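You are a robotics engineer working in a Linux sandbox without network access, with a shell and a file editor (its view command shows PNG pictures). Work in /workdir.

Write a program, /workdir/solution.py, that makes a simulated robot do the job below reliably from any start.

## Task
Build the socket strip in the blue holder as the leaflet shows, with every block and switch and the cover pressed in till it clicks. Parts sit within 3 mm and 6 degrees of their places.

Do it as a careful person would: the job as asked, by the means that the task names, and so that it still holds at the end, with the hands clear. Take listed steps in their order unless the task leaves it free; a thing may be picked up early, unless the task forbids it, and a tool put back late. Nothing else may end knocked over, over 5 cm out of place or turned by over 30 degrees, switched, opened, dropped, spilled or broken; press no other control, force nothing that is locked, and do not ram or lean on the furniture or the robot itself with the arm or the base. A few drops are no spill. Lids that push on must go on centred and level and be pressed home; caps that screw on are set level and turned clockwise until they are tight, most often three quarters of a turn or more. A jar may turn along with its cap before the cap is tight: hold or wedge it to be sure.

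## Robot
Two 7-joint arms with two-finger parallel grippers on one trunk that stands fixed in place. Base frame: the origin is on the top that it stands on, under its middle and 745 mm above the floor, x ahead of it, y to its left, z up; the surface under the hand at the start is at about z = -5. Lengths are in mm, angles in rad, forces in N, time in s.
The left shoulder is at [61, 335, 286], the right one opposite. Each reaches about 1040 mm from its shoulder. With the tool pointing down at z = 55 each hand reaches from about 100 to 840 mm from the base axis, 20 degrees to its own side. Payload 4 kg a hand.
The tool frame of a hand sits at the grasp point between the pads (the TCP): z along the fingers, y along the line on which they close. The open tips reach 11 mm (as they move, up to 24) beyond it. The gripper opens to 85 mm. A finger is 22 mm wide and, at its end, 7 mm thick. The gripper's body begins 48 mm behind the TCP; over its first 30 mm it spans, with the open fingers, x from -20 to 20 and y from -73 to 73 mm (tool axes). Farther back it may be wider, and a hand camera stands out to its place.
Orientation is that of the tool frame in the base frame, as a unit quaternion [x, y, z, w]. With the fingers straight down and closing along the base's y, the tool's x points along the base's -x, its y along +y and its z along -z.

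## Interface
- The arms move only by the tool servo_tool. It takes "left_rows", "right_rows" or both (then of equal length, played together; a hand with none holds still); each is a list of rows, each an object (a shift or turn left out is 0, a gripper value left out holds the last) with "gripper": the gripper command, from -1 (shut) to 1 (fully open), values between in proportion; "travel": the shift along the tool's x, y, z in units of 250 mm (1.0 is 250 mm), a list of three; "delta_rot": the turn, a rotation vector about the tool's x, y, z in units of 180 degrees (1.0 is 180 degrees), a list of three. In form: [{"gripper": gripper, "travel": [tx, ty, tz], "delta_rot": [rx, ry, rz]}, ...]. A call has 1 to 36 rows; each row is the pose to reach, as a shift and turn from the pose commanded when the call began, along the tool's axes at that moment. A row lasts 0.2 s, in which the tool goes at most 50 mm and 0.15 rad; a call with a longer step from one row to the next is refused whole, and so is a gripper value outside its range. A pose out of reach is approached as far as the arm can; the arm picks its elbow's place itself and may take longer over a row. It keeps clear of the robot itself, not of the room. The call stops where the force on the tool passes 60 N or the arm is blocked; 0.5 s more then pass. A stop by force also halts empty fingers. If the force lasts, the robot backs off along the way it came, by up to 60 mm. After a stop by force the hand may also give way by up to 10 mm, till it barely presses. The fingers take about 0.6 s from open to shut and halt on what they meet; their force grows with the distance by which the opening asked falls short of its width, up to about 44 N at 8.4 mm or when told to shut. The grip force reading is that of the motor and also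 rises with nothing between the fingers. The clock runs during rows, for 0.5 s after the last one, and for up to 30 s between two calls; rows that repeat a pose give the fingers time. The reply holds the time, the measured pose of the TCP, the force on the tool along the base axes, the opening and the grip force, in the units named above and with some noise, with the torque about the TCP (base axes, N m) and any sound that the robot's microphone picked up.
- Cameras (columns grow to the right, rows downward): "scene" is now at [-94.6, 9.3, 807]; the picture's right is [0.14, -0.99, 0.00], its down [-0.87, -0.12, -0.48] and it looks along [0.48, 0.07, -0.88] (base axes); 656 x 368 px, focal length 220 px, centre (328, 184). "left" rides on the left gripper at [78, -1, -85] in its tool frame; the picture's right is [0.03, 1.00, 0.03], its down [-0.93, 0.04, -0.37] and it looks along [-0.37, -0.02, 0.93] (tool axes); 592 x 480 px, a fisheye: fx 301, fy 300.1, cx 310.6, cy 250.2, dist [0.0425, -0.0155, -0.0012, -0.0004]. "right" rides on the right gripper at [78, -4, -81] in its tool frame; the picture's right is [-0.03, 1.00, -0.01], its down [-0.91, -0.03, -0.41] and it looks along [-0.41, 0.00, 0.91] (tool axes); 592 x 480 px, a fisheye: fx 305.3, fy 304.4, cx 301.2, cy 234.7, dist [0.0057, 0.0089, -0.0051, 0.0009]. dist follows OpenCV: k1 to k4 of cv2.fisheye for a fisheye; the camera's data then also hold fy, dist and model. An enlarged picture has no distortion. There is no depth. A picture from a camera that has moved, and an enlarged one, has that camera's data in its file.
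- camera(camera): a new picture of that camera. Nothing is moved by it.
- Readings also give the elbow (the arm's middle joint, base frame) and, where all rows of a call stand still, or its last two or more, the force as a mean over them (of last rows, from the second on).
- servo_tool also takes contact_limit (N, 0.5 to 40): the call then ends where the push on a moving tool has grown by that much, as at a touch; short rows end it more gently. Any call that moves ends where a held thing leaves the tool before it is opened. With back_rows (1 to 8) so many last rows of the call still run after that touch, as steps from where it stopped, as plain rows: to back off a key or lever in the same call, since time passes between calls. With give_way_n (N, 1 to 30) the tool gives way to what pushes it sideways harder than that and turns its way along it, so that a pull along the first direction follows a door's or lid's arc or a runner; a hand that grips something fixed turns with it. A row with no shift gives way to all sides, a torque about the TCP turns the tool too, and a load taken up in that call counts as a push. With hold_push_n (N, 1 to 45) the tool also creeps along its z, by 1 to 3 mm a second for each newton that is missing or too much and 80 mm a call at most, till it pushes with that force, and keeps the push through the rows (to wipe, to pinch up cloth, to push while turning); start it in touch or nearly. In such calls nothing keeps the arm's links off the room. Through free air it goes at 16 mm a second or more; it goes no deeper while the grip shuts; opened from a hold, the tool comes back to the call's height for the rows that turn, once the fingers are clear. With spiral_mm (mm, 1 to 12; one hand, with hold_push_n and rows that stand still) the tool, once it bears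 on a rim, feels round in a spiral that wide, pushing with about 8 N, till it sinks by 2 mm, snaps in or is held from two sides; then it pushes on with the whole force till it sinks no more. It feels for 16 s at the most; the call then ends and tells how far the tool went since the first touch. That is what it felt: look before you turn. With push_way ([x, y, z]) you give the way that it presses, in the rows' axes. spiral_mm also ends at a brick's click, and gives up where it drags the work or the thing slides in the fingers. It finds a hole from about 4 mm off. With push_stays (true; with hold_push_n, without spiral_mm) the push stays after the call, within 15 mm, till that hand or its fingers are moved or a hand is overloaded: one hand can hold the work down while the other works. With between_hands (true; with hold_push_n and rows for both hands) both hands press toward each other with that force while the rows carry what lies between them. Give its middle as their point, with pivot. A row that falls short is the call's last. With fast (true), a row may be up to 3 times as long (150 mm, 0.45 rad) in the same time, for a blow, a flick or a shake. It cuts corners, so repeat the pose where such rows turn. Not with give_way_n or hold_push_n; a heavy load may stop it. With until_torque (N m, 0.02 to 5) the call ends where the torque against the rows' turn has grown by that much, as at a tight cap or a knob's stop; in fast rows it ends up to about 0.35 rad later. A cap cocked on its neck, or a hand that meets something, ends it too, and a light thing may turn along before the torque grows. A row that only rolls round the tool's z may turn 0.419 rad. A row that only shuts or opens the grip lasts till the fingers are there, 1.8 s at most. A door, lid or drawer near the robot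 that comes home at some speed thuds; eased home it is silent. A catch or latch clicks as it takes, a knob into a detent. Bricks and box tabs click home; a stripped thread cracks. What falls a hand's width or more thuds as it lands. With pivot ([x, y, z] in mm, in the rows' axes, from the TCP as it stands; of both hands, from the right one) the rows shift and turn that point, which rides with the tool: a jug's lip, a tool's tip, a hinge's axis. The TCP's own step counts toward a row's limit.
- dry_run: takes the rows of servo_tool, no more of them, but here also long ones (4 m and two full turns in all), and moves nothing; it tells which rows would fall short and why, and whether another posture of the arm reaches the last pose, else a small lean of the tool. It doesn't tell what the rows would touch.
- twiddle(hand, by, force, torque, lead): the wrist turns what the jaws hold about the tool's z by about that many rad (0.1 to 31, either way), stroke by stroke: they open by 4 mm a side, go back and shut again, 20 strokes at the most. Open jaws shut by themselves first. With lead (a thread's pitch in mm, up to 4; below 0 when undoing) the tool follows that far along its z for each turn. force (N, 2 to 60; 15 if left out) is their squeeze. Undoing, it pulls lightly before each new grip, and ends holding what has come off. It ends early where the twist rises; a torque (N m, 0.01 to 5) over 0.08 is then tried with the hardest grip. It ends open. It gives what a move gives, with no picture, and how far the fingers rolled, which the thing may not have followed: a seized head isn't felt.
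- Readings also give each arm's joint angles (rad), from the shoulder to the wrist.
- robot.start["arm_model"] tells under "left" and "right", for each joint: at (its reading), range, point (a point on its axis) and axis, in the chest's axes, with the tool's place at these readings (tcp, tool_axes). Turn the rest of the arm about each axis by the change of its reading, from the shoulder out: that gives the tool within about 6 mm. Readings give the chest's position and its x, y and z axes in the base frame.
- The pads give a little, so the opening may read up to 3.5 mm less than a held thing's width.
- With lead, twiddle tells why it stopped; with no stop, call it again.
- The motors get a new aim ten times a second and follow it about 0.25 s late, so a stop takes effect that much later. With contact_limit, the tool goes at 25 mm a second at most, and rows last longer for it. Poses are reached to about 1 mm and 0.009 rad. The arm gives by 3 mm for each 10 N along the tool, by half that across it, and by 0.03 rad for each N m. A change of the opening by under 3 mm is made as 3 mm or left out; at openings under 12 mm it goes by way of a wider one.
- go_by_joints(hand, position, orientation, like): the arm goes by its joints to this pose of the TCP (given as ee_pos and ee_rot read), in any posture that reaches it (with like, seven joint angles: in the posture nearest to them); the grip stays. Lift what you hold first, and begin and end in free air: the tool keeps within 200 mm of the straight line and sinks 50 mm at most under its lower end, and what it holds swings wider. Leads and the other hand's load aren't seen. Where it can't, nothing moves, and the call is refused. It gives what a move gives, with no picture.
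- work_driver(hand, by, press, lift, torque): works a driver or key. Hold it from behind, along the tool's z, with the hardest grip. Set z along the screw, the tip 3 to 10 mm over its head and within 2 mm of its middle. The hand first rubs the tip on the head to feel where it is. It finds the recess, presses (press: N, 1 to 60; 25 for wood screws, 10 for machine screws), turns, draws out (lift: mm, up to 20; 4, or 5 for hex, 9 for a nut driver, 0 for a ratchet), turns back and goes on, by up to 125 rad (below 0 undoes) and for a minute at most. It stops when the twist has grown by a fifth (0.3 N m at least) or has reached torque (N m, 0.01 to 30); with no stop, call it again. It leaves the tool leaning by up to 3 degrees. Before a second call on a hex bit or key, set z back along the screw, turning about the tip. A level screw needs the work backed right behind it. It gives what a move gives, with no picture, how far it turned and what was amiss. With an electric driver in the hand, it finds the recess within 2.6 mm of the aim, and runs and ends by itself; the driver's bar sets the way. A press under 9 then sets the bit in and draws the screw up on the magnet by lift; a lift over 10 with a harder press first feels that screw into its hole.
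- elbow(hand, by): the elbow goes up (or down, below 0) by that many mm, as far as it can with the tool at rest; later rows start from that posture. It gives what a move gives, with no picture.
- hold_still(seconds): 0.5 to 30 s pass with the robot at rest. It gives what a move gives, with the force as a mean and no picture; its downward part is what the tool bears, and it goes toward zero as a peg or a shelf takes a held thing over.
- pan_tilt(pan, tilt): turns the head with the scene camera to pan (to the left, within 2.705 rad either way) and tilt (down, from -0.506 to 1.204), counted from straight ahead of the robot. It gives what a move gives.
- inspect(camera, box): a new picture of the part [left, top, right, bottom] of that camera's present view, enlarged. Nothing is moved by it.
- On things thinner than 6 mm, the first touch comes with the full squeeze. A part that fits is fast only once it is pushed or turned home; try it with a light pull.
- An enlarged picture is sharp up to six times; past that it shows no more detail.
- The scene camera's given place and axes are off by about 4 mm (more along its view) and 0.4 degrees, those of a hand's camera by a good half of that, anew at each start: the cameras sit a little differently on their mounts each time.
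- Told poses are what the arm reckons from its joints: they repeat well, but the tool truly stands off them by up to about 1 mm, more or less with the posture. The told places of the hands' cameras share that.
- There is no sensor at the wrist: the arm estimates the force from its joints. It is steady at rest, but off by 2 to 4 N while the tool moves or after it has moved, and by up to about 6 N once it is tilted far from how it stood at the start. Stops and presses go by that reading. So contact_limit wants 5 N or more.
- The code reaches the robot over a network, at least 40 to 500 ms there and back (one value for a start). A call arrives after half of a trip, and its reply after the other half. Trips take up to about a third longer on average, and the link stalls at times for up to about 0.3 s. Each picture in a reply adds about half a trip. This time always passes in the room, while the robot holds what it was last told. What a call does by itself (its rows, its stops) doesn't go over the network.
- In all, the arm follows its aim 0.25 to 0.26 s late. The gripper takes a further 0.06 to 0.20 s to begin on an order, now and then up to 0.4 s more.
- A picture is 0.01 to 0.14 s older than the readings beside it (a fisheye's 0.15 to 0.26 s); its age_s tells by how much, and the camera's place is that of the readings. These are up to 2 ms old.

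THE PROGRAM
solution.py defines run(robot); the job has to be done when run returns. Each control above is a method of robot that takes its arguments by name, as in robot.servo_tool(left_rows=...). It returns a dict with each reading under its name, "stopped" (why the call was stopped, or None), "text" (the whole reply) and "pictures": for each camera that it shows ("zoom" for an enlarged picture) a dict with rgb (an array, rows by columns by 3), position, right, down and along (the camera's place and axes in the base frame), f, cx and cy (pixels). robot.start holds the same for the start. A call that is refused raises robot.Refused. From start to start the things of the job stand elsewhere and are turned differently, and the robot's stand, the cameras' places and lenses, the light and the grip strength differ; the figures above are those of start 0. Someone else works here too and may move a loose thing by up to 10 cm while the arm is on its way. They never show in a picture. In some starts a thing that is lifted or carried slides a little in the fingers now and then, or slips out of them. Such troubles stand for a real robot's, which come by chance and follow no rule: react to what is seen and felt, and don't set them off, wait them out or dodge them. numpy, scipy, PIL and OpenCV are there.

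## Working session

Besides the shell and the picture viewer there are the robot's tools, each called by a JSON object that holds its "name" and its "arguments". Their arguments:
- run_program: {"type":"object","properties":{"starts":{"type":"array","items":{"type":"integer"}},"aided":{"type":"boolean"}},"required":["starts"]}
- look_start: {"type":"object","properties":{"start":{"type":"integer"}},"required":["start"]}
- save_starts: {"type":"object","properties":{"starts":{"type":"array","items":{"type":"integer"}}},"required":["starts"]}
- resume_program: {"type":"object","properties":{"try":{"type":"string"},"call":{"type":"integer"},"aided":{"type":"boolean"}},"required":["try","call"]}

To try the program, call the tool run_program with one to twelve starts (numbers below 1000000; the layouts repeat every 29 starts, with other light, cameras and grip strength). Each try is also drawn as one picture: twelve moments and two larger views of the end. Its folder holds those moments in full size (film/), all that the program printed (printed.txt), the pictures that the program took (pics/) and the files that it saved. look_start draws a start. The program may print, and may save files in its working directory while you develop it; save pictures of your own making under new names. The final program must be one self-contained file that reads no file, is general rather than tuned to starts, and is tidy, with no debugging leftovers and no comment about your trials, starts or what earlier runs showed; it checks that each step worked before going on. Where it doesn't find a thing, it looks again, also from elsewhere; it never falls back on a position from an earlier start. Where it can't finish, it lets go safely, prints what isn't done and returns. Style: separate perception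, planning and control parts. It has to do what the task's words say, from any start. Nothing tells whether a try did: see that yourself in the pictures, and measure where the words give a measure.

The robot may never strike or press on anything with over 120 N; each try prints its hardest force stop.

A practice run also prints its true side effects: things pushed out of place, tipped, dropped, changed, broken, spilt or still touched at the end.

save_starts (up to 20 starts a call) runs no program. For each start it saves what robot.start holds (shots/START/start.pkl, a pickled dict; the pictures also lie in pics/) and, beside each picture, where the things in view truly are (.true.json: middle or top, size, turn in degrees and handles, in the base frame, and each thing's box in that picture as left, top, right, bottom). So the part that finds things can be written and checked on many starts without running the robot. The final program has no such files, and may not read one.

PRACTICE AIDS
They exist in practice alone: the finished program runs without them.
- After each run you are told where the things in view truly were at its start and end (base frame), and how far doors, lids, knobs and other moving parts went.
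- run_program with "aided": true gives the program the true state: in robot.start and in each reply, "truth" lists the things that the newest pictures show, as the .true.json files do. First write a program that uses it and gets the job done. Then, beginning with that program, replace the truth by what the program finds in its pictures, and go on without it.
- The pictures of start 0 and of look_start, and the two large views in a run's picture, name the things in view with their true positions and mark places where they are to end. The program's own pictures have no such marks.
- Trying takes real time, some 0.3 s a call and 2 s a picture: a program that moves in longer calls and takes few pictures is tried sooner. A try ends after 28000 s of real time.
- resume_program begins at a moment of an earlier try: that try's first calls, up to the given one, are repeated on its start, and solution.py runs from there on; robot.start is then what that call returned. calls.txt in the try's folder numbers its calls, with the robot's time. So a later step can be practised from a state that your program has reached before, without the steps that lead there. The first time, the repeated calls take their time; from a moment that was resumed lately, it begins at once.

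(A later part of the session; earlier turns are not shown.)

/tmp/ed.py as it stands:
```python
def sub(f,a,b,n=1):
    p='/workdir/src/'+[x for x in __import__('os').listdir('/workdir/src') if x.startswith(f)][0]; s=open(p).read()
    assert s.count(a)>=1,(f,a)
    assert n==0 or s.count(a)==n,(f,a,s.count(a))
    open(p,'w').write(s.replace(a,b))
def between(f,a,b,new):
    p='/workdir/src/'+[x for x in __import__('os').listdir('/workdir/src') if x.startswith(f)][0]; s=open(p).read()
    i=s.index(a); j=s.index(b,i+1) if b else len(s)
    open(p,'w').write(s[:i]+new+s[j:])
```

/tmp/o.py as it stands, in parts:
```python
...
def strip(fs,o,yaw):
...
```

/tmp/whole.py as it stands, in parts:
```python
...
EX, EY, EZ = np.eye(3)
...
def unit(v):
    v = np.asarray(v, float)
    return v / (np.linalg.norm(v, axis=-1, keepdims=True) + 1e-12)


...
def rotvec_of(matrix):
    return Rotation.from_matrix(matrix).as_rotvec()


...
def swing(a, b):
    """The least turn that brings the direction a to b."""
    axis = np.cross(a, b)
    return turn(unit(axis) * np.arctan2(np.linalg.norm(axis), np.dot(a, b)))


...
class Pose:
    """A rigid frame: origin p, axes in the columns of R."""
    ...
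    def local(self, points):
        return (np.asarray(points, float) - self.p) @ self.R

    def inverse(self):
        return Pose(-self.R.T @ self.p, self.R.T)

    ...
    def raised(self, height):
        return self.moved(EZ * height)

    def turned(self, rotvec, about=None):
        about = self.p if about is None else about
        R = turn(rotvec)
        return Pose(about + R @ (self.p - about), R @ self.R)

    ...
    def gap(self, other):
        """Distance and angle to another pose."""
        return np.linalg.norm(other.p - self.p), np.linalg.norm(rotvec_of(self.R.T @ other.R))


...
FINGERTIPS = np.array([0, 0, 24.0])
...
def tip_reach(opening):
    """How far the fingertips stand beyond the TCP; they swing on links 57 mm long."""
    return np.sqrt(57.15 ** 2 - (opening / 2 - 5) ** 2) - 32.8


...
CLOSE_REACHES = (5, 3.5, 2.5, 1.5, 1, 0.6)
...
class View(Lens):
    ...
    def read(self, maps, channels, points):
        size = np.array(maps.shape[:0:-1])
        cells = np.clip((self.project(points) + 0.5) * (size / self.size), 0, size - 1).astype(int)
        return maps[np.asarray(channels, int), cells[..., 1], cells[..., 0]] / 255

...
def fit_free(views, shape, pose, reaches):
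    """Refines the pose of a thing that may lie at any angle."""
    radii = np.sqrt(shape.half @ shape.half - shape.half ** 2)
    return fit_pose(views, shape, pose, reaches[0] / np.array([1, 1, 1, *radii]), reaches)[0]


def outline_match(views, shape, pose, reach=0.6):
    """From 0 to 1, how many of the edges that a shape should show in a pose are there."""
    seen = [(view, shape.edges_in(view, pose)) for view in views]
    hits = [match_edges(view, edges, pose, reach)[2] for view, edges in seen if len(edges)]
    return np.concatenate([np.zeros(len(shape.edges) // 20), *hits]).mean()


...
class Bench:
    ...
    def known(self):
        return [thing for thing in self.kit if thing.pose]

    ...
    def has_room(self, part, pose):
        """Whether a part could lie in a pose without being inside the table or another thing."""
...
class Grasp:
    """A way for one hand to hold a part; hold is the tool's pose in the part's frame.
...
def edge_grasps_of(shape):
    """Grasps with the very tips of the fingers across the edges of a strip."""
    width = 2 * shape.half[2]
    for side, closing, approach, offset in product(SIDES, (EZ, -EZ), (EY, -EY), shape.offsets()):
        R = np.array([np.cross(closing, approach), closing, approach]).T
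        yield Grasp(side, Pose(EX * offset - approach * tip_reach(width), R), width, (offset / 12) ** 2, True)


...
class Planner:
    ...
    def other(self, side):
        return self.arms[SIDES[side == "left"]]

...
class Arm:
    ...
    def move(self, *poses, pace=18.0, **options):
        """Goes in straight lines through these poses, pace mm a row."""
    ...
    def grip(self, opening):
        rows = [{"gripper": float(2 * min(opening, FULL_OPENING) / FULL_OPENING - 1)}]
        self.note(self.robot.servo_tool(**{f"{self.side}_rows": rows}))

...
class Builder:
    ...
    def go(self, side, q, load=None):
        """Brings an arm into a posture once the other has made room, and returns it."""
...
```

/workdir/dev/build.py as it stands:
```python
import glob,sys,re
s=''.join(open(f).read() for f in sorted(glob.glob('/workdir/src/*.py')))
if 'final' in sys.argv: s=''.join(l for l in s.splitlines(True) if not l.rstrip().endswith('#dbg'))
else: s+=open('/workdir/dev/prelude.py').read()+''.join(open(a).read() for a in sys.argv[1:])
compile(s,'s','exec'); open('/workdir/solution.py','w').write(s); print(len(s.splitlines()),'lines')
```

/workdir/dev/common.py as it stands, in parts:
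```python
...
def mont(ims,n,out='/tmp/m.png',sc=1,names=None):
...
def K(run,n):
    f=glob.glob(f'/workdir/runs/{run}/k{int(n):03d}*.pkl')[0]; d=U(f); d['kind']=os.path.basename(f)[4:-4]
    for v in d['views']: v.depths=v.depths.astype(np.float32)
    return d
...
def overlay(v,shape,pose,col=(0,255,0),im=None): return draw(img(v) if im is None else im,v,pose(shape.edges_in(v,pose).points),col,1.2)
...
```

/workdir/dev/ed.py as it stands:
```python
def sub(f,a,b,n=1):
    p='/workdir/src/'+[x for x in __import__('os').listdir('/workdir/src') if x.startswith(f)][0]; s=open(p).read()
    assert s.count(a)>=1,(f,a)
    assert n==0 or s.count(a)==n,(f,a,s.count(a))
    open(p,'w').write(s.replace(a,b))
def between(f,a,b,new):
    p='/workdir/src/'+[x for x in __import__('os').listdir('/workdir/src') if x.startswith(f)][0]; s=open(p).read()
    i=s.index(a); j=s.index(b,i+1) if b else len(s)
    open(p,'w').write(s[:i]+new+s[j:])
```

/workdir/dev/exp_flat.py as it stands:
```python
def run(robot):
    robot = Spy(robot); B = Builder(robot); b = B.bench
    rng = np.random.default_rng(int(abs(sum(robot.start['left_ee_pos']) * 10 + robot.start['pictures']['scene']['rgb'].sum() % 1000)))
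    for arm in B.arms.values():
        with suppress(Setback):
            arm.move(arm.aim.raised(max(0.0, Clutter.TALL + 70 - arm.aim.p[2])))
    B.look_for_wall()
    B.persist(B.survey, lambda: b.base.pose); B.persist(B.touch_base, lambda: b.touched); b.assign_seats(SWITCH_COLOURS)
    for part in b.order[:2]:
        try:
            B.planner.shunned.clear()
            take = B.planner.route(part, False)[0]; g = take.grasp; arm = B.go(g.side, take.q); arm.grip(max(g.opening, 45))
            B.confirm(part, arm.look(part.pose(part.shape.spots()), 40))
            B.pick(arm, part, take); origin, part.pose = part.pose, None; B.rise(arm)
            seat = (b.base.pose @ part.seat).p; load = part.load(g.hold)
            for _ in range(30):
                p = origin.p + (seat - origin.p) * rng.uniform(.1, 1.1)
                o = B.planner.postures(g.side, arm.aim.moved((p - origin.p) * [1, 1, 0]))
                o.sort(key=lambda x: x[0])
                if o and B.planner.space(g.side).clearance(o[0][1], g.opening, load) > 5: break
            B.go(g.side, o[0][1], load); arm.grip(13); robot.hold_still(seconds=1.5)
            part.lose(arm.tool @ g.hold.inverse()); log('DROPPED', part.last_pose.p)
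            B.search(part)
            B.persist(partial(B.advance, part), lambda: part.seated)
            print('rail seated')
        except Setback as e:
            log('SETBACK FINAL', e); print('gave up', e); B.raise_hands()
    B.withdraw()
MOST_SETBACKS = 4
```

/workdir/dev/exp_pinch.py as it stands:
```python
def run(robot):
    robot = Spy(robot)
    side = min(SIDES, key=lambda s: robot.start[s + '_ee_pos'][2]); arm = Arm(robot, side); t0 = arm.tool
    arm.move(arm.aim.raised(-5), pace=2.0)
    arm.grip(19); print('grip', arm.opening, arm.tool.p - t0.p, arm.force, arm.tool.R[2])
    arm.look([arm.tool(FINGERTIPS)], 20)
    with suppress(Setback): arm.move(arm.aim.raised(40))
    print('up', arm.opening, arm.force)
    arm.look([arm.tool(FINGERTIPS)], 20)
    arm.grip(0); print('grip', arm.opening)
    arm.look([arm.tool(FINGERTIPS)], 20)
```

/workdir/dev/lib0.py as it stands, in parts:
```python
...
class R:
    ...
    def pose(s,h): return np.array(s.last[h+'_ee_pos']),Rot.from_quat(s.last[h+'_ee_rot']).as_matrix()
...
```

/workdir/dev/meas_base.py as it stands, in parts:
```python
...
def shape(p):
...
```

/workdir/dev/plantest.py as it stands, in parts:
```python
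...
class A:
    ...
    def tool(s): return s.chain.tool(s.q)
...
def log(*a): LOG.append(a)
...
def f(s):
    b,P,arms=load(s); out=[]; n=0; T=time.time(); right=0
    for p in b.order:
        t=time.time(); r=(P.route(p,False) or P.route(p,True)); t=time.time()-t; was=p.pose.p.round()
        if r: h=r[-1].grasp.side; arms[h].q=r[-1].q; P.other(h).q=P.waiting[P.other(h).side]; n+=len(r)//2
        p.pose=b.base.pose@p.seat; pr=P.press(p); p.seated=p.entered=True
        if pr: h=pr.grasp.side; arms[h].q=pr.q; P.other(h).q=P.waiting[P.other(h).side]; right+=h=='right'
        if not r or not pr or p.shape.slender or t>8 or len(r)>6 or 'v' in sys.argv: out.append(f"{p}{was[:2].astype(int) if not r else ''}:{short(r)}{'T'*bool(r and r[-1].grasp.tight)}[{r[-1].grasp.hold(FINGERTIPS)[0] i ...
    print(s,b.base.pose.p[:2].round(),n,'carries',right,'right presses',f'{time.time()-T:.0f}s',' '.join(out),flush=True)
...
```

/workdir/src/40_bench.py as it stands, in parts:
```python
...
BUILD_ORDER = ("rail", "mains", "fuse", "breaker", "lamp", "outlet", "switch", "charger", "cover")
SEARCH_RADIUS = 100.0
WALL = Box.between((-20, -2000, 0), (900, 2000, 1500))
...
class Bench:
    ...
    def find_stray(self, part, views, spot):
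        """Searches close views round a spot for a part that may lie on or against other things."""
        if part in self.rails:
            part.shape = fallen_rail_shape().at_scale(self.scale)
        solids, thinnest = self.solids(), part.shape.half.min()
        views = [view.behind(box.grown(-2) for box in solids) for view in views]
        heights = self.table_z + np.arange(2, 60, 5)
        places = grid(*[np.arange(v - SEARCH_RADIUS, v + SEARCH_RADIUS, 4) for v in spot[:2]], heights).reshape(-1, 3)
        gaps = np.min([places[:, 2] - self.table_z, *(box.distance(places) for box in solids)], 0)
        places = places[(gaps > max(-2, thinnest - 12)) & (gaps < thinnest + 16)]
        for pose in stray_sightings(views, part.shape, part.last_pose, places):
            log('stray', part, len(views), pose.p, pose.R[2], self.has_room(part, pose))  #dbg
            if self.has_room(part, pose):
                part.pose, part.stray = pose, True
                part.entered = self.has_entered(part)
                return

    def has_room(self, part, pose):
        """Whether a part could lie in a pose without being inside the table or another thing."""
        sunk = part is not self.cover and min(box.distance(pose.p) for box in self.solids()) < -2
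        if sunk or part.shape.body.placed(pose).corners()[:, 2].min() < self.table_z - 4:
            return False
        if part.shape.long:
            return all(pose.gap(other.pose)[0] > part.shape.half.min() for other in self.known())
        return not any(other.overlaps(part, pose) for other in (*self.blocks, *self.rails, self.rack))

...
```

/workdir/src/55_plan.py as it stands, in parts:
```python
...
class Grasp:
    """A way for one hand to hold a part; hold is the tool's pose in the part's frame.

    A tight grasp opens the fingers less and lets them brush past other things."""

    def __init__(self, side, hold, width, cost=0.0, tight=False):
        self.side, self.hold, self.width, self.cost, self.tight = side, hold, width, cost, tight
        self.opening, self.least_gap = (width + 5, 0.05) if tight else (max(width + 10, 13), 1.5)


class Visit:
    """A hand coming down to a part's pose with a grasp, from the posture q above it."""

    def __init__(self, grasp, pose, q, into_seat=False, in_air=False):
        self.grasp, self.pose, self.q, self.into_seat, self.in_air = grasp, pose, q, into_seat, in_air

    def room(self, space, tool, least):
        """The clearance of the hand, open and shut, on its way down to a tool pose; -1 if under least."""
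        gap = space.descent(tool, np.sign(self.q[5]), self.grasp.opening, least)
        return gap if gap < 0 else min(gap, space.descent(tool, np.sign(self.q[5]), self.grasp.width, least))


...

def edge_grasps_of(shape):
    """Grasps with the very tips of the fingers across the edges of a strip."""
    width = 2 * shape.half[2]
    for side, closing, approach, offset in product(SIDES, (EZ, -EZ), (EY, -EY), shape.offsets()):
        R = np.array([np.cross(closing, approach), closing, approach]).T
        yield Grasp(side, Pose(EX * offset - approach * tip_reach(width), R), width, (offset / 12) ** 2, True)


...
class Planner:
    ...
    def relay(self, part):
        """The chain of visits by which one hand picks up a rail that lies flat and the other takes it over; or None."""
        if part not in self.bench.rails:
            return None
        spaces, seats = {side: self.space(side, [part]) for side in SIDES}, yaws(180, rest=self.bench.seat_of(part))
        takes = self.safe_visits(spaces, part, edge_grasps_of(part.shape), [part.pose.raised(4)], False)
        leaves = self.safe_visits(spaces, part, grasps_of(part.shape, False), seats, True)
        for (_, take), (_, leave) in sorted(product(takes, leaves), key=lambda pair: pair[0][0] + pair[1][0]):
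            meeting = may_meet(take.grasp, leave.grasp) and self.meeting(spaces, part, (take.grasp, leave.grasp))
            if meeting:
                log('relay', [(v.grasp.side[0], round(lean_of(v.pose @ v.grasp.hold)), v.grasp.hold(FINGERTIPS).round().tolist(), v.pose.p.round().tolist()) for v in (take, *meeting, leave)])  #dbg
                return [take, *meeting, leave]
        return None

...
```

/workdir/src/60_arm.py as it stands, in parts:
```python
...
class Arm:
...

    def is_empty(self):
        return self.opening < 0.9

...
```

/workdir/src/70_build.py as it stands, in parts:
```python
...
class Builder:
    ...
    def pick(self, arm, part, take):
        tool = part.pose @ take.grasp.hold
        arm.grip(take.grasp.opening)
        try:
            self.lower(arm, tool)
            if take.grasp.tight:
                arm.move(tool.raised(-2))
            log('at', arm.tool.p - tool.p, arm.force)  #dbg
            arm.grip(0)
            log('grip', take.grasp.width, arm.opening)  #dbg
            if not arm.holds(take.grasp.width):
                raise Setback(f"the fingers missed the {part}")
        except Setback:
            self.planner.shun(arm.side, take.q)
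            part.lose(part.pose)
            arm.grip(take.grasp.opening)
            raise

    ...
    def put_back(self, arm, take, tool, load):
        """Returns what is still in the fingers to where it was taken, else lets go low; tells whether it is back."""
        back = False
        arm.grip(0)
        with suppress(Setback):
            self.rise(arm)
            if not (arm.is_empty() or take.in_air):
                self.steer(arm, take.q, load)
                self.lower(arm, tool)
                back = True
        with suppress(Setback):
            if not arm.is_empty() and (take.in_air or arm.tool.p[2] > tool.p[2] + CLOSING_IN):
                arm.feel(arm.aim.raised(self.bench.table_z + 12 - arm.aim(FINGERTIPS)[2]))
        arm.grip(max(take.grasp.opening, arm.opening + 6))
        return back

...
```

View /tmp/m.png

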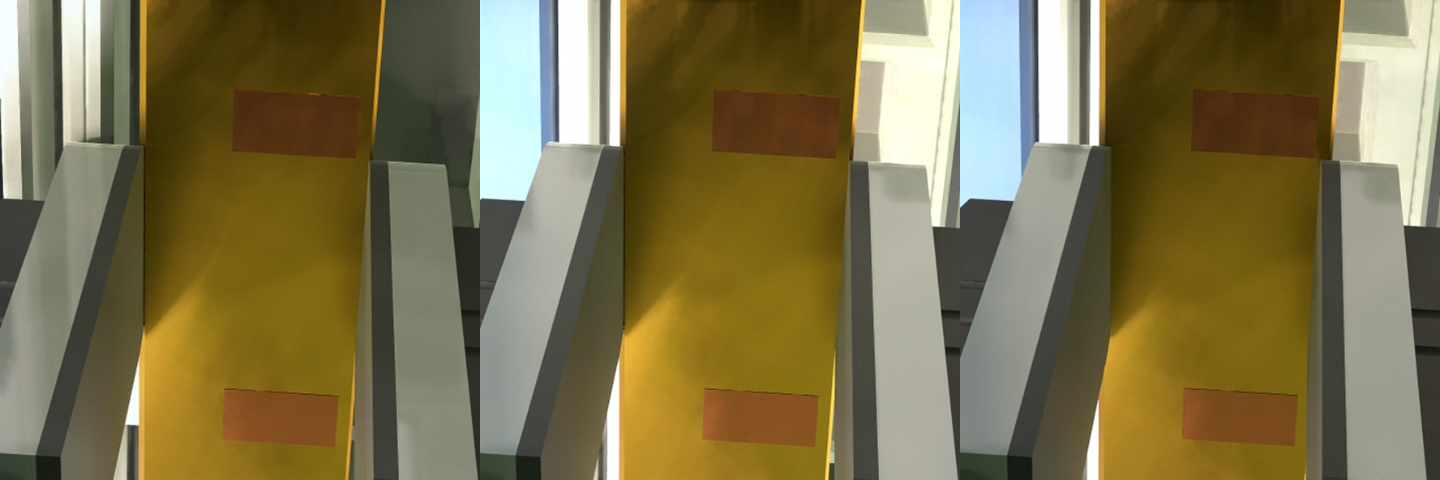

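```bash
cd /workdir && cat > /tmp/e6.py <<'E'
exec(open('/workdir/dev/ed.py').read())
sub('40','''            return all(pose.gap(other.pose)[0] > part.shape.half.min() for other in self.known())
''','''            return all(np.hypot(*other.pose.local(pose.p)[1:]) > 5 for other in self.rails if other.pose)
''')
sub('55','''    A tight grasp opens the fingers less and lets them brush past other things."""
''','''    A tight grasp opens the fingers less, lets them brush past other things and sinks a little past its hold."""
''')
sub('55','''        self.side, self.hold, self.width, self.cost, self.tight = side, hold, width, cost, tight
        self.opening, self.least_gap = (width + 5, 0.05) if tight else (max(width + 10, 13), 1.5)
''','''        self.side, self.hold, self.width, self.cost, self.shut = side, hold, width, cost, 0.0
        self.opening, self.least_gap, self.sink = (width + 5, 0.05, 2.0) if tight else (max(width + 10, 13), 1.5, 0.0)


class Pinch(Grasp):
    """A grasp on the edges of a flat strip: the tips bear on what it lies on, and a hard grip would squeeze it out."""

    def __init__(self, side, hold, width, cost):
        super().__init__(side, hold, width, cost, tight=True)
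        self.sink, self.shut = 6.0, width - 1.5
''')
sub('55','''def edge_grasps_of(shape):
    """Grasps with the very tips of the fingers across the edges of a strip."""
''','''def pinches_of(shape):
''')
sub('55','yield Grasp(side, Pose(EX * offset - approach * tip_reach(width), R), width, (offset / 12) ** 2, True)','yield Pinch(side, Pose(EX * offset - approach * tip_reach(width), R), width, (offset / 12) ** 2)')
sub('55','edge_grasps_of(part.shape)','pinches_of(part.shape)')
sub('70','''            if take.grasp.tight:
                arm.move(tool.raised(-2))
''','''            if take.grasp.sink:
                arm.move(tool.raised(-take.grasp.sink), pace=2.0)
''')
sub('70','''            arm.grip(0)
            log('grip''','''            arm.grip(take.grasp.shut)
            log('grip''')
sub('70','''        back = False
        arm.grip(0)''','''        back = False
        arm.grip(take.grasp.shut)''')
E
python /tmp/e6.py; grep -n "\.tight" src/*.py dev/*.py | cut -c1-80; sed -i 's/r\[-1\].grasp.tight/r[-1].grasp.sink/' dev/plantest.py
python - <<'E'
s=open('/workdir/dev/exp_flat.py').read()
s=s.replace("B.go(g.side, o[0][1], load); arm.grip(13)","B.go(g.side, o[0][1], load); arm.move(arm.aim.turned(origin.R[:, 0] * rng.choice([-.3, .3]), arm.aim(FINGERTIPS))); arm.grip(30)")
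s=s.replace("p = origin.p + (seat - origin.p) * rng.uniform(.1, 1.1)","p = b.base.pose([0, rng.choice([rng.uniform(-15, 15), -55, 86]) * -np.sign(b.base.pose.R[1, 0]), 0])")
open('/workdir/dev/exp_flat.py','w').write(s)
E
python dev/build.py dev/exp_flat.py
cat > dev/flatrep.sh <<'E'
for d in $(ls -d /workdir/runs/$1_start* | sort -V); do echo == $d; grep -E "DROPPED|stray rail.*True|relay|SETB|\] at |\] grip|EVENT|REFUS|\] hold|proud" $d/log.txt | sed -E 's/^\[[0-9]+ [0-9]+ /[/; s/; the commanded.*//; s/ +/ /g; s/\.0([],])/\1/g' | awk '/\] at/{a=$0; next} /\] grip/{if($3>10) print a, "grip", $3, $4; else g=a" grip "$4; next} /DROPPED/{g=""} {if(g)print g; g=""; print}' | cut -c1-200 | uniq -f1 | head -${2:-20}; done
E
chmod +x dev/flatrep.sh
```

```text
dev/plantest.py:36:        if not r or not pr or p.shape.slender or t>8 or len(r
2541 lines
```

{"name": "run_program", "arguments": {"starts": [0,3,5,6,28]}}

```text
start 0: the program crashed; ended at 627 s after 296 calls; force stops 0; side effects: none; picture: runs/060_start0/film.png
truly, at the start (base frame, mm): brass contact rail middle [342.0, 380.0, 8.0], turned -92.0 degrees; brass contact rail middle [374.0, 379.0, 8.0], turned -92.0 degrees; mains connector middle [399.0, 567.0, 5.0], turned -165.0 degrees; fuse carrier middle [393.0, 150.0, 0.0], turned -99.0 degrees; overload breaker middle [470.0, 101.0, 3.0], turned -153.0 degrees; pilot lamp middle [485.0, -109.0, 0.0], turned -103.0 degrees; red rocker switch middle [334.0, 207.0, 2.0], turned -47.0 degrees; outlet block middle [68.0, 111.0, 11.0], turned -10.0 degrees; yellow rocker switch middle [379.0, -64.0, 2.0], turned -51.0 degrees; outlet block middle [148.0, -165.0, 11.0], turned -98.0 degrees; green rocker switch middle [400.0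, -137.0, 2.0], turned 53.0 degrees; outlet block middle [133.0, 141.0, 11.0], turned -52.0 degrees; blue rocker switch middle [465.0, 8.0, 2.0], turned 140.0 degrees; outlet block middle [225.0, -19.0, 11.0], turned -11.0 degrees; charger block middle [222.0, 77.0, 4.0], turned 39.0 degrees; socket strip cover middle [460.0, 321.0, 10.0], turned -88.0 degrees
truly, at the end (base frame, mm): brass contact rail middle [343.0, 380.0, 8.0], turned -92.0 degrees; brass contact rail middle [353.0, 379.0, 8.0], turned -92.0 degrees; mains connector middle [399.0, 567.0, 5.0], turned -165.0 degrees; fuse carrier middle [393.0, 150.0, 0.0], turned -99.0 degrees; overload breaker middle [470.0, 101.0, 3.0], turned -153.0 degrees; pilot lamp middle [485.0, -109.0, 0.0], turned -103.0 degrees; red rocker switch middle [334.0, 207.0, 2.0], turned -47.0 degrees; outlet block middle [68.0, 111.0, 11.0], turned -10.0 degrees; yellow rocker switch middle [379.0, -64.0, 2.0], turned -51.0 degrees; outlet block middle [148.0, -165.0, 11.0], turned -98.0 degrees; green rocker switch middle [400.0, -137.0, 2.0], turned 53.0 degrees; outlet block middle [133.0, 141.0, 11.0], turned -52.0 degrees; blue rocker switch middle [465.0, 8.0, 2.0], turned 140.0 degrees; outlet block middle [225.0, -19.0, 11.0], turned -11.0 degrees; charger block middle [222.0, 77.0, 4.0], turned 39.0 degrees; socket strip cover middle [460.0, 321.0, 10.0], turned -88.0 degrees
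gave up the rail has slipped
Traceback (most recent call last):
  File "solution.py", line 2524, in run
    take = B.planner.route(part, False)[0]; g = take.grasp; arm = B.go(g.side, take.q); arm.grip(max(g.opening, 45))
           ~~~~~~~~~~~~~~~~~~~~~~~~~~~~^^^
TypeError: 'NoneType' object is not subscriptable

start 3: the program ran to its end; ended at 1118 s after 469 calls; force stops 0; side effects: ps rail0 was dropped, not set down; picture: runs/060_start3/film.png
truly, at the start (base frame, mm): brass contact rail middle [344.0, 375.0, 14.0], turned -90.0 degrees; brass contact rail middle [379.0, 375.0, 14.0], turned -90.0 degrees; mains connector middle [314.0, 63.0, 11.0], turned -177.0 degrees; fuse carrier middle [125.0, 259.0, 6.0], turned 95.0 degrees; overload breaker middle [329.0, -5.0, 9.0], turned -92.0 degrees; pilot lamp middle [189.0, 211.0, 6.0], turned -130.0 degrees; red rocker switch middle [415.0, 179.0, 7.0], turned 42.0 degrees; outlet block middle [349.0, 592.0, 17.0], turned -36.0 degrees; yellow rocker switch middle [465.0, 34.0, 7.0], turned 62.0 degrees; outlet block middle [107.0, 77.0, 17.0], turned -179.0 degrees; green rocker switch middle [410.0, 122.0, 7.0], turned -162.0 degrees; outlet block middle [473.0, -236.0, 17.0], turned -148.0 degrees; blue rocker switch middle [197.0, 109.0, 7.0], turned -113.0 degrees; outlet block middle [247.0, -1.0, 17.0], turned -82.0 degrees; charger block middle [331.0, 140.0, 10.0], turned -144.0 degrees; socket strip cover middle [466.0, 411.0, 16.0], turned -96.0 degrees
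truly, at the end (base frame, mm): brass contact rail middle [218.0, 376.0, 1.0], turned -90.0 degrees; brass contact rail middle [353.0, 375.0, 14.0], turned -90.0 degrees; mains connector middle [314.0, 63.0, 11.0], turned -177.0 degrees; fuse carrier middle [125.0, 259.0, 6.0], turned 95.0 degrees; overload breaker middle [329.0, -5.0, 9.0], turned -92.0 degrees; pilot lamp middle [189.0, 211.0, 6.0], turned -130.0 degrees; red rocker switch middle [415.0, 179.0, 7.0], turned 42.0 degrees; outlet block middle [349.0, 592.0, 17.0], turned -36.0 degrees; yellow rocker switch middle [465.0, 34.0, 7.0], turned 62.0 degrees; outlet block middle [107.0, 77.0, 17.0], turned -179.0 degrees; green rocker switch middle [410.0, 122.0, 7.0], turned -162.0 degrees; outlet block middle [473.0, -236.0, 17.0], turned -148.0 degrees; blue rocker switch middle [197.0, 109.0, 7.0], turned -113.0 degrees; outlet block middle [247.0, -1.0, 17.0], turned -82.0 degrees; charger block middle [331.0, 140.0, 10.0], turned -144.0 degrees; socket strip cover middle [466.0, 411.0, 16.0], turned -96.0 degrees
gave up no way to bring the rail to its seat
gave up the rail has slipped

start 5: the program ran to its end; ended at 1307 s after 548 calls; force stops 0; side effects: ps rail0 was dropped, not set down; picture: runs/060_start5/film.png
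truly, at the start (base frame, mm): brass contact rail middle [333.0, 110.0, 5.0], turned -92.0 degrees; brass contact rail middle [367.0, 109.0, 5.0], turned -92.0 degrees; mains connector middle [245.0, -212.0, 2.0], turned 100.0 degrees; fuse carrier middle [478.0, -402.0, -3.0], turned -38.0 degrees; overload breaker middle [133.0, -195.0, 0.0], turned 131.0 degrees; pilot lamp middle [485.0, -340.0, -3.0], turned 179.0 degrees; red rocker switch middle [130.0, -80.0, -2.0], turned -91.0 degrees; outlet block middle [364.0, 316.0, 8.0], turned 2.0 degrees; yellow rocker switch middle [374.0, -302.0, -2.0], turned 16.0 degrees; outlet block middle [339.0, -259.0, 8.0], turned -130.0 degrees; green rocker switch middle [203.0, -137.0, -2.0], turned 18.0 degrees; outlet block middle [345.0, -185.0, 8.0], turned 11.0 degrees; blue rocker switch middle [450.0, -193.0, -2.0], turned -157.0 degrees; outlet block middle [457.0, -243.0, 8.0], turned 179.0 degrees; charger block middle [269.0, -302.0, 1.0], turned 85.0 degrees; socket strip cover middle [444.0, 84.0, 8.0], turned -89.0 degrees
truly, at the end (base frame, mm): brass contact rail middle [186.0, 118.0, -8.0], turned -94.0 degrees; brass contact rail middle [362.0, 109.0, 5.0], turned -87.0 degrees; mains connector middle [245.0, -212.0, 2.0], turned 100.0 degrees; fuse carrier middle [478.0, -402.0, -3.0], turned -38.0 degrees; overload breaker middle [133.0, -195.0, 0.0], turned 131.0 degrees; pilot lamp middle [485.0, -340.0, -3.0], turned 179.0 degrees; red rocker switch middle [130.0, -80.0, -2.0], turned -91.0 degrees; outlet block middle [364.0, 316.0, 8.0], turned 2.0 degrees; yellow rocker switch middle [374.0, -302.0, -2.0], turned 16.0 degrees; outlet block middle [339.0, -259.0, 8.0], turned -130.0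 degrees; green rocker switch middle [203.0, -137.0, -2.0], turned 18.0 degrees; outlet block middle [345.0, -185.0, 8.0], turned 11.0 degrees; blue rocker switch middle [450.0, -193.0, -2.0], turned -157.0 degrees; outlet block middle [457.0, -243.0, 8.0], turned 179.0 degrees; charger block middle [269.0, -302.0, 1.0], turned 85.0 degrees; socket strip cover middle [444.0, 84.0, 8.0], turned -89.0 degrees
gave up the rail has slipped
gave up the rail has slipped

start 6: the program ran to its end; ended at 1316 s after 520 calls; force stops 0; side effects: ps rail0 was dropped, not set down; picture: runs/060_start6/film.png
truly, at the start (base frame, mm): brass contact rail middle [250.0, 303.0, 6.0], turned -85.0 degrees; brass contact rail middle [284.0, 306.0, 6.0], turned -85.0 degrees; mains connector middle [360.0, -111.0, 3.0], turned -114.0 degrees; fuse carrier middle [381.0, -2.0, -2.0], turned 96.0 degrees; overload breaker middle [311.0, 134.0, 1.0], turned 90.0 degrees; pilot lamp middle [193.0, 26.0, -2.0], turned -141.0 degrees; red rocker switch middle [330.0, 79.0, -1.0], turned -54.0 degrees; outlet block middle [59.0, 116.0, 9.0], turned -34.0 degrees; yellow rocker switch middle [240.0, -52.0, -1.0], turned -64.0 degrees; outlet block middle [134.0, -205.0, 9.0], turned 23.0 degrees; green rocker switch middle [387.0, 70.0, -1.0], turned 173.0 degrees; outlet block middle [272.0, 29.0, 9.0], turned 84.0 degrees; blue rocker switch middle [116.0, 135.0, -1.0], turned -25.0 degrees; outlet block middle [183.0, -76.0, 9.0], turned 178.0 degrees; charger block middle [262.0, 494.0, 2.0], turned -150.0 degrees; socket strip cover middle [381.0, 329.0, 9.0], turned 89.0 degrees
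truly, at the end (base frame, mm): brass contact rail middle [254.0, 302.0, 6.0], turned -85.0 degrees; brass contact rail middle [273.0, 311.0, 6.0], turned -85.0 degrees; mains connector middle [360.0, -111.0, 3.0], turned -114.0 degrees; fuse carrier middle [381.0, -2.0, -2.0], turned 96.0 degrees; overload breaker middle [311.0, 134.0, 1.0], turned 90.0 degrees; pilot lamp middle [193.0, 26.0, -2.0], turned -141.0 degrees; red rocker switch middle [330.0, 79.0, -1.0], turned -54.0 degrees; outlet block middle [59.0, 116.0, 9.0], turned -34.0 degrees; yellow rocker switch middle [240.0, -52.0, -1.0], turned -64.0 degrees; outlet block middle [134.0, -205.0, 9.0], turned 23.0 degrees; green rocker switch middle [387.0, 70.0, -1.0], turned 173.0 degrees; outlet block middle [272.0, 29.0, 9.0], turned 84.0 degrees; blue rocker switch middle [116.0, 135.0, -1.0], turned -25.0 degrees; outlet block middle [183.0, -76.0, 9.0], turned 178.0 degrees; charger block middle [262.0, 494.0, 2.0], turned -150.0 degrees; socket strip cover middle [381.0, 329.0, 9.0], turned 89.0 degrees
gave up no way to bring the rail to its seat
gave up the rail has slipped

start 28: the program ran to its end; ended at 1043 s after 366 calls; force stops 0; side effects: ps rail1 was dropped, not set down; picture: runs/060_start28/film.png
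truly, at the start (base frame, mm): brass contact rail middle [260.0, 435.0, 6.0], turned -84.0 degrees; brass contact rail middle [292.0, 439.0, 6.0], turned -84.0 degrees; mains connector middle [261.0, 624.0, 3.0], turned -78.0 degrees; fuse carrier middle [160.0, 209.0, -1.0], turned -42.0 degrees; overload breaker middle [255.0, 124.0, 2.0], turned 20.0 degrees; pilot lamp middle [210.0, 104.0, -1.0], turned -56.0 degrees; red rocker switch middle [48.0, 130.0, 0.0], turned 82.0 degrees; outlet block middle [204.0, 47.0, 9.0], turned -149.0 degrees; yellow rocker switch middle [445.0, 53.0, 0.0], turned -151.0 degrees; outlet block middle [403.0, 198.0, 9.0], turned 111.0 degrees; green rocker switch middle [381.0, 104.0, 0.0], turned 8.0 degrees; outlet block middle [431.0, -46.0, 9.0], turned -58.0 degrees; blue rocker switch middle [102.0, -2.0, 0.0], turned 53.0 degrees; outlet block middle [301.0, 183.0, 9.0], turned 6.0 degrees; charger block middle [226.0, 161.0, 3.0], turned -171.0 degrees; socket strip cover middle [359.0, 451.0, 9.0], turned -81.0 degrees
truly, at the end (base frame, mm): brass contact rail middle [192.0, 430.0, 11.0], turned -85.0 degrees; brass contact rail middle [129.0, 423.0, -6.0], turned -86.0 degrees; mains connector middle [261.0, 624.0, 3.0], turned -78.0 degrees; fuse carrier middle [160.0, 209.0, -1.0], turned -42.0 degrees; overload breaker middle [255.0, 124.0, 2.0], turned 20.0 degrees; pilot lamp middle [210.0, 104.0, -1.0], turned -56.0 degrees; red rocker switch middle [48.0, 130.0, 0.0], turned 82.0 degrees; outlet block middle [204.0, 47.0, 9.0], turned -149.0 degrees; yellow rocker switch middle [445.0, 53.0, 0.0], turned -151.0 degrees; outlet block middle [403.0, 198.0, 9.0], turned 111.0 degrees; green rocker switch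 middle [381.0, 104.0, 0.0], turned 8.0 degrees; outlet block middle [431.0, -46.0, 9.0], turned -58.0 degrees; blue rocker switch middle [102.0, -2.0, 0.0], turned 53.0 degrees; outlet block middle [301.0, 183.0, 9.0], turned 6.0 degrees; charger block middle [226.0, 161.0, 3.0], turned -171.0 degrees; socket strip cover middle [359.0, 451.0, 9.0], turned -81.0 degrees
gave up no way to bring the rail to its seat
gave up no way to bring the rail to its seat
```

```bash
cd /workdir && dev/flatrep.sh 060
```

```text
== /workdir/runs/060_start0
[c76] DROPPED [358.7 380.3 84.49]
[c92] stray rail 4 [352.38 379.23 7.07] [-0. 1. -0.06] True
[c92] SETBACK no way to bring the rail to its seat
[c137] stray rail 4 [352.58 379.21 7.81] [-0. 1. -0.06] True
[c137] relay [('l', 4, [60, 0, 0], [353, 379, 12]), ('l', 45, [60, 0, 0], [380, 0, 124]), ('r', 45, [-0, 0, 4], [380, 0, 124]), ('r', 10, [-0, 0, 4], [250, 384, 11])]
[c154] at [ 0.26 -0.25 -0.28] [-1.6, -2.8, 16.1] grip 18.77 19.2
[c163] hold [(0.37, [-0.2, -0.2, -0.2], 0.1), (0.31, [-2.9, -0.1, -3], -1.5)]
[c171] SETBACK the rail has slipped
[c201] relay [('l', 4, [-30, 0, 0], [353, 379, 12]), ('l', 45, [-30, 0, 0], [380, 0, 124]), ('r', 45, [30, 0, -2], [380, 0, 124]), ('r', 0, [30, 0, -2], [250, 384, 11])]
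[c216] at [ 0.77 0.06 -0.52] [-2.6, -0.9, 16.2] grip 18.77 19.2
[c225] hold [(0.28, [-0, 0.1, -0], -0.0), (0.28, [-7.1, 0.1, 0.1], 0.8)]
[c233] SETBACK the rail has slipped
[c263] relay [('l', 4, [-60, 0, 0], [353, 379, 12]), ('l', 45, [-60, 0, 0], [380, 0, 124]), ('r', 45, [0, 0, 4], [380, 0, 124]), ('r', 10, [0, 0, 4], [250, 384, 11])]
[c278] at [ 0.85 -0.57 -0.4 ] [-1.6, -0.6, 12.9] grip 18.77 18.9
[c287] hold [(0.23, [0.1, 0, 0], 0.1), (0.16, [0.9, 0.1, -0.5], -0.5)]
[c295] SETBACK the rail has slipped
[c295] SETBACK FINAL the rail has slipped
== /workdir/runs/060_start3
[c71] DROPPED [215.73 375.32 89.25]
[c87] stray rail 4 [217.01 375.84 2.71] [0. 1. 0.04] True
[c87] SETBACK no way to bring the rail to its seat
[c132] stray rail 4 [217.25 375.39 3.63] [-0.01 0.99 0.13] True
[c132] SETBACK no way to bring the rail to its seat
[c177] stray rail 4 [216.82 375.42 3.75] [-0. 0.99 0.14] True
[c177] SETBACK no way to bring the rail to its seat
[c222] stray rail 4 [217.52 375.73 1.35] [0. 0.99 0.16] True
[c222] SETBACK no way to bring the rail to its seat
[c222] SETBACK FINAL no way to bring the rail to its seat
[c241] DROPPED [359.77 374.28 90.2 ]
[c257] stray rail 4 [351.61 375.36 15.72] [ 0. -1. -0.06] True
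[c257] relay [('l', 3, [0, -0, 0], [352, 375, 20]), ('l', 45, [0, -0, 0], [380, 0, 130]), ('r', 45, [90, 0, 6], [380, 0, 130]), ('r', 20, [90, 0, 6], [295, 375, 18])]
[c275] at [ 0.09 0.15 -2.29] [-0.1, 1.7, 6.8] grip 20.49 19.2
[c285] hold [(0.45, [-0.1, 0, -0.1], 0.0), (0.43, [-6.4, -0, -1.6], 2.0)]
[c292] at [-0.15 -0.28 -0.07] [-2.4, -2, 0.4] grip 0.0
[c304] SETBACK the fingers missed the rail
[c342] relay [('l', 3, [0, -0, 0], [352, 374, 20]), ('l', 45, [0, -0, 0], [380, 0, 130]), ('r', 45, [90, 0, 6], [380, 0, 130]), ('r', 27, [90, 0, 6], [295, 375, 18])]
[c359] at [ 0.11 0.33 -2.49] [-0.9, 1, 6.6] grip 20.49 19.2
[c368] hold [(0.29, [0, -0, 0.1], 0.0), (0.24, [1.4, -0, -1], -1.2)]
== /workdir/runs/060_start5
[c70] DROPPED [347.58 110.23 82.35]
[c86] stray rail 4 [360.79 109.19 4.92] [-0. -0.99 0.1 ] True
[c86] relay [('r', 6, [60, -0, 0], [361, 109, 9]), ('r', 45, [60, -0, 0], [380, 0, 121]), ('l', 45, [-0, 0, -2], [380, 0, 121]), ('l', 0, [-0, 0, -2], [240, 114, 9])]
[c102] at [-0.21 -0.35 0.52] [-2, -5.4, 18.1] grip 20.55 20.0
[c110] hold [(0.22, [0, -0, 0], 0.0), (0.17, [8, 0.2, -1.9], 1.4)]
[c119] SETBACK the rail has slipped
[c148] relay [('r', 6, [60, -0, 0], [360, 109, 9]), ('r', 45, [60, -0, 0], [380, 0, 121]), ('l', 45, [-0, 0, -2], [380, 0, 121]), ('l', 0, [-0, 0, -2], [240, 114, 9])]
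[c164] at [ 0.42 -0.28 0.42] [-2.9, -3.9, 18.3] grip 20.55 19.2
[c171] hold [(0.22, [0.1, 0.1, 0.1], 0.1), (0.18, [8.2, -0.1, -1.8], 1.5)]
[c179] SETBACK the rail has slipped
[c208] relay [('r', 6, [60, -0, 0], [360, 109, 9]), ('r', 45, [60, -0, 0], [380, 0, 121]), ('l', 45, [-0, 0, -2], [380, 0, 121]), ('l', 0, [-0, 0, -2], [240, 114, 9])]
[c224] at [-0.3 -0.13 0.02] [-4.4, -2.4, 17.7] grip 20.55 19.5
[c232] hold [(0.22, [-0, -0, -0], 0.0), (0.2, [8.1, 0.2, -0.1], -0.1)]
[c241] SETBACK the rail has slipped
[c270] relay [('r', 6, [60, -0, 0], [361, 109, 9]), ('r', 45, [60, -0, 0], [380, 0, 121]), ('l', 45, [-0, 0, -2], [380, 0, 121]), ('l', 0, [-0, 0, -2], [240, 114, 9])]
[c286] at [0.46 0.18 0.32] [-2.6, -2.5, 19.3] grip 20.55 19.2
[c293] hold [(0.21, [0.1, -0.2, 0.1], 0.1), (0.19, [7.1, -0, 2.3], -1.3)]
[c301] SETBACK the rail has slipped
[c301] SETBACK FINAL the rail has slipped
[c319] DROPPED [208.87 115.82 82.33]
== /workdir/runs/060_start6
[c69] DROPPED [266.51 304.7 81.55]
[c85] stray rail 4 [258.83 303.26 6.23] [-0. -1. -0.05] True
[c85] relay [('r', 3, [60, -0, 0], [259, 303, 10]), ('r', 45, [60, -0, 0], [380, 0, 122]), ('l', 45, [-60, 0, -2], [380, 0, 122]), ('l', 27, [-60, 0, -2], [157, 295, 10])]
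[c102] at [ 0.04 -0.21 -0.56] [-1.7, -3.3, 7.3] grip 20.1 18.8
[c113] hold [(0.4, [-0.2, 0, 0.1], 0.1), (0.35, [3, -0.2, 1.1], -0.5)]
[c121] SETBACK the rail has slipped
[c150] SETBACK no way to bring the rail to its seat
[c195] stray rail 4 [258.93 302.36 5.22] [-0.01 -1. -0.07] True
[c195] SETBACK no way to bring the rail to its seat
[c240] stray rail 4 [258.93 302.38 5.49] [-0.01 -1. -0.06] True
[c240] SETBACK no way to bring the rail to its seat
[c240] SETBACK FINAL no way to bring the rail to its seat
[c259] DROPPED [265.98 304.43 83.35]
[c275] stray rail 4 [273.73 310.29 6.83] [-0.01 -0.99 0.16] True
[c275] stray rail 4 [258.21 301.8 6.78] [-0. -0.97 -0.24] True
[c275] relay [('l', 9, [-30, -0, 0], [274, 310, 11]), ('l', 45, [-30, -0, 0], [380, 0, 122]), ('r', 45, [30, 0, -2], [380, 0, 122]), ('r', 0, [30, 0, -2], [202, 299, 10])]
[c294] EVENT servo_tool stopped in row 1 (left hand): the held thing left the tool
[c293] at [ 3.44 0.21 -1. ] [0.9, 1.4, 16.1] grip 20.1 18.4
[c304] hold [(0.32, [0.1, 0, 0], -0.1), (0.23, [-0.2, -0.1, -0.5], -1.2)]
[c310] SETBACK the rail has slipped
== /workdir/runs/060_start28
[c73] DROPPED [136.55 422.31 83. ]
[c85] stray rail 3 [129.31 423.26 -4.52] [-0. 1. -0.08] True
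[c85] SETBACK no way to bring the rail to its seat
[c127] stray rail 3 [129.03 423.38 -4.97] [-0. 1. -0.1] True
[c127] SETBACK no way to bring the rail to its seat
[c168] stray rail 3 [128.88 423.22 -5.36] [-0. 0.99 -0.11] True
[c168] SETBACK no way to bring the rail to its seat
[c209] stray rail 3 [128.74 423.31 -5.99] [-0. 1. -0.09] True
[c209] SETBACK no way to bring the rail to its seat
[c209] SETBACK FINAL no way to bring the rail to its seat
[c229] DROPPED [198.13 429.5 83.77]
[c242] stray rail 3 [129.16 423.18 -4.82] [-0. 1. -0.08] True
[c242] SETBACK no way to bring the rail to its seat
[c283] stray rail 3 [129.36 423.17 -5.36] [-0. 1. 0.01] True
[c283] SETBACK no way to bring the rail to its seat
[c324] stray rail 3 [192.3 429.84 11.17] [-0. 1. 0.05] True
[c324] SETBACK no way to bring the rail to its seat
[c365] stray rail 3 [129.06 423.05 -5.08] [-0. 1. -0.08] True
[c365] SETBACK no way to bring the rail to its seat
[c365] SETBACK FINAL no way to bring the rail to its seat
```

```bash
cd /workdir && cat > /tmp/h.py <<'E'
exec(open('/workdir/dev/common.py').read())
ims=[]
for run,n in (('060_start0',0),('060_start0',2),('060_start3',0),('060_start5',0),('060_start6',0)):
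    f=sorted(glob.glob(f'/workdir/runs/{run}/k*hold.pkl'))[n]; d=K(run,os.path.basename(f)[1:4]); sh,hold=d['extra']; V=d['views']
    pose=V[0].tool@hold.inverse()
    best=max((fit_free(V,sh,V[0].tool@Pose(EZ*z).turned(EY*a,FINGERTIPS).turned(EZ*y)@hold.inverse(),CLOSE_REACHES) for z in (0,-3,3) for a in (0,.05,-.05) for y in (0,)),key=lambda p:outline_match(V,sh,p,.3))
    h=best.inverse()@V[0].tool
    print(run,len(V),'%.2f'%outline_match(V,sh,best,.3),V[0].tool.local(best(hold(FINGERTIPS)))-FINGERTIPS,np.degrees(rotvec_of(h.R.T@hold.R)))
    ims+=[cv2.resize(overlay(v,sh,best,(255,0,0),overlay(v,sh,pose)),(400,400)) for v in V[:2]]
mont(ims[:8],4)
E
python /tmp/h.py
```

```text
060_start0 3 0.37 [ 4.96 -1.21 -8.38] [-18.3    0.31   0.36]
060_start0 3 0.18 [ 1.53  1.73 -3.21] [-1.89 -2.67 -1.54]
060_start3 3 0.45 [-0.62  0.81  0.14] [-16.03   2.16   0.72]
060_start5 2 0.23 [0.64 0.   4.28] [31.43 -0.12 -2.33]
060_start6 4 0.33 [ 0.78 -1.39  2.48] [ 4.19  0.75 -0.46]
```

View /tmp/m.png

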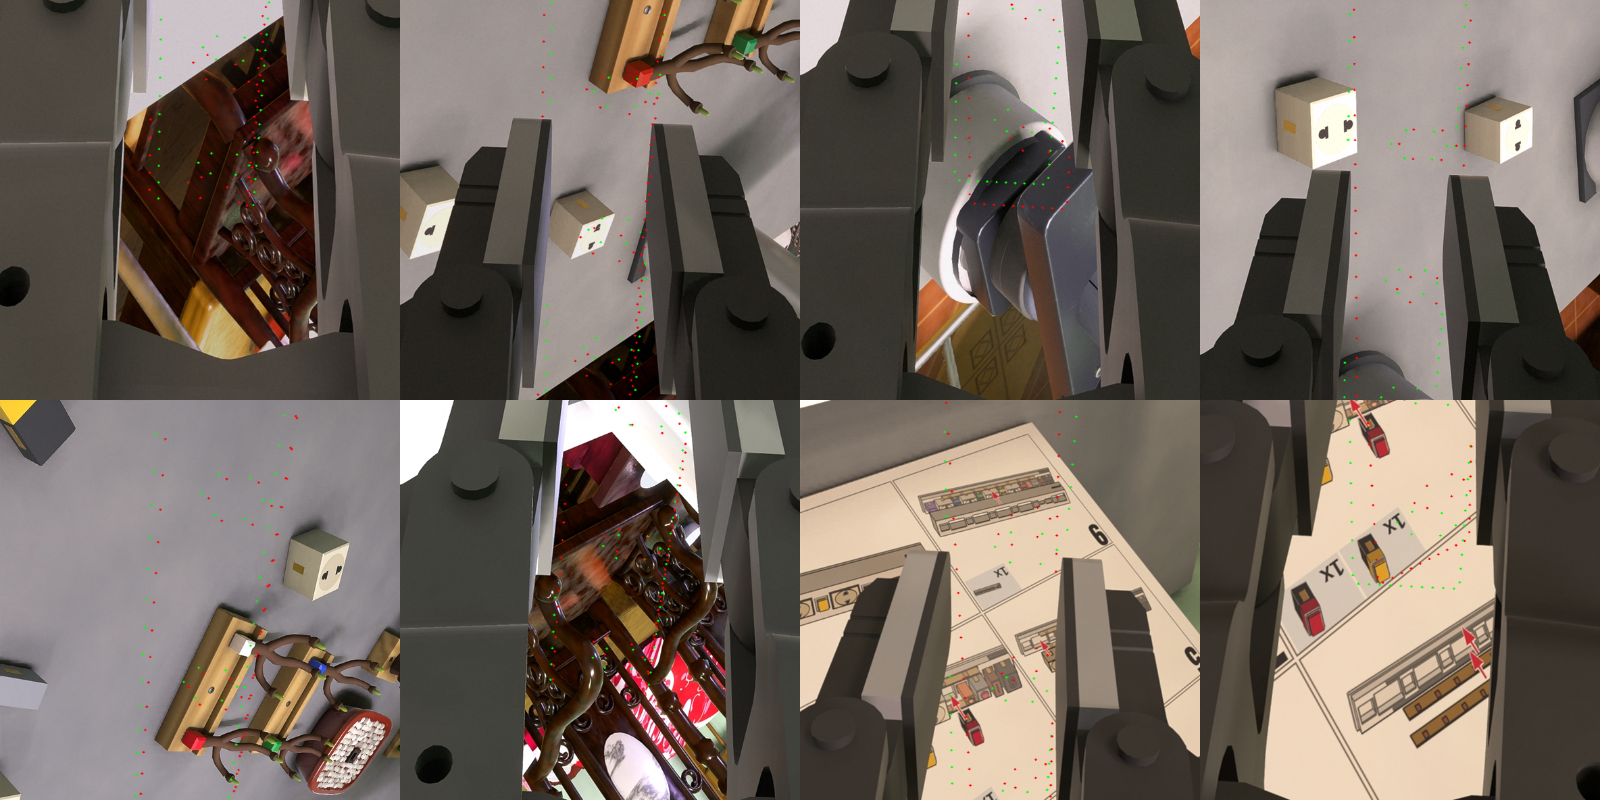

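```bash
cd /workdir && cat > /tmp/e7.py <<'E'
exec(open('/workdir/dev/ed.py').read())
sub('40','''            if self.has_room(part, pose):
''','''            if part in self.rails and abs(pose.R[2, 2]) < NEARLY_FLAT:
                pose = Pose(pose.p, swing(pose.R[:, 2], unit(pose.R[:, 2] * (1, 1, 0))) @ pose.R)
            if self.has_room(part, pose):
''')
sub('40','SEARCH_RADIUS = 100.0','SEARCH_RADIUS, NEARLY_FLAT = 100.0, 0.22')
sub('55','''
    A tight grasp opens the fingers less, lets them brush past other things and sinks a little past its hold."""
''','''
    A tight grasp opens the fingers less and lets them brush past other things."""
''')
between('55','''        self.side, self.hold, self.width, self.cost, self.shut =''','class Visit','''        self.side, self.hold, self.width, self.cost, self.tight = side, hold, width, cost, tight
        self.opening, self.least_gap = (width + 5, 0.05) if tight else (max(width + 10, 13), 1.5)


class Pinch(Grasp):
    """A grasp with the very tips of the fingers on the edges of a strip that lies flat."""


''')
sub('55','width, (offset / 12) ** 2)\n','width, (offset / 12) ** 2, tight=True)\n')
between('70','''            if take.grasp.sink:''','''            log('grip''','''            if isinstance(take.grasp, Pinch):
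                arm.pinch(take.grasp.width)
            elif take.grasp.tight:
                arm.move(tool.raised(-2))
            arm.grip(0)
''')
sub('70','''        back = False
        arm.grip(take.grasp.shut)''','''        back = False
        arm.grip(0)''')
sub('60','''    def is_empty(self):''','''    def pinch(self, width):
        """Bears on what a flat strip lies on, and lifts the strip by its edges; a hard grip would squeeze it out."""
        start = self.aim
        self.move(start.raised(-5), pace=2.0)
        log('at', self.tool.p - start.p, self.force)  #dbg
        self.grip(width - 2)
        self.move(start.raised(3), pace=2.0)
        log('pinch', self.opening)  #dbg

    def is_empty(self):''')
E
python /tmp/e7.py
sed -i 's/rng.choice(\[rng.uniform(-15, 15), -55, 86\])/(rng.uniform(-15, 15) if part is b.order[0] else 86)/; s/print(.gave up., e); B.raise_hands()/print("gave up", e); break/' dev/exp_flat.py; sed -i 's/MOST_SETBACKS = 4/MOST_SETBACKS = 3/' dev/exp_flat.py; sed -i 's/|proud/|proud|pinch/' dev/flatrep.sh; python dev/build.py dev/exp_flat.py
```

```text
2549 lines
```

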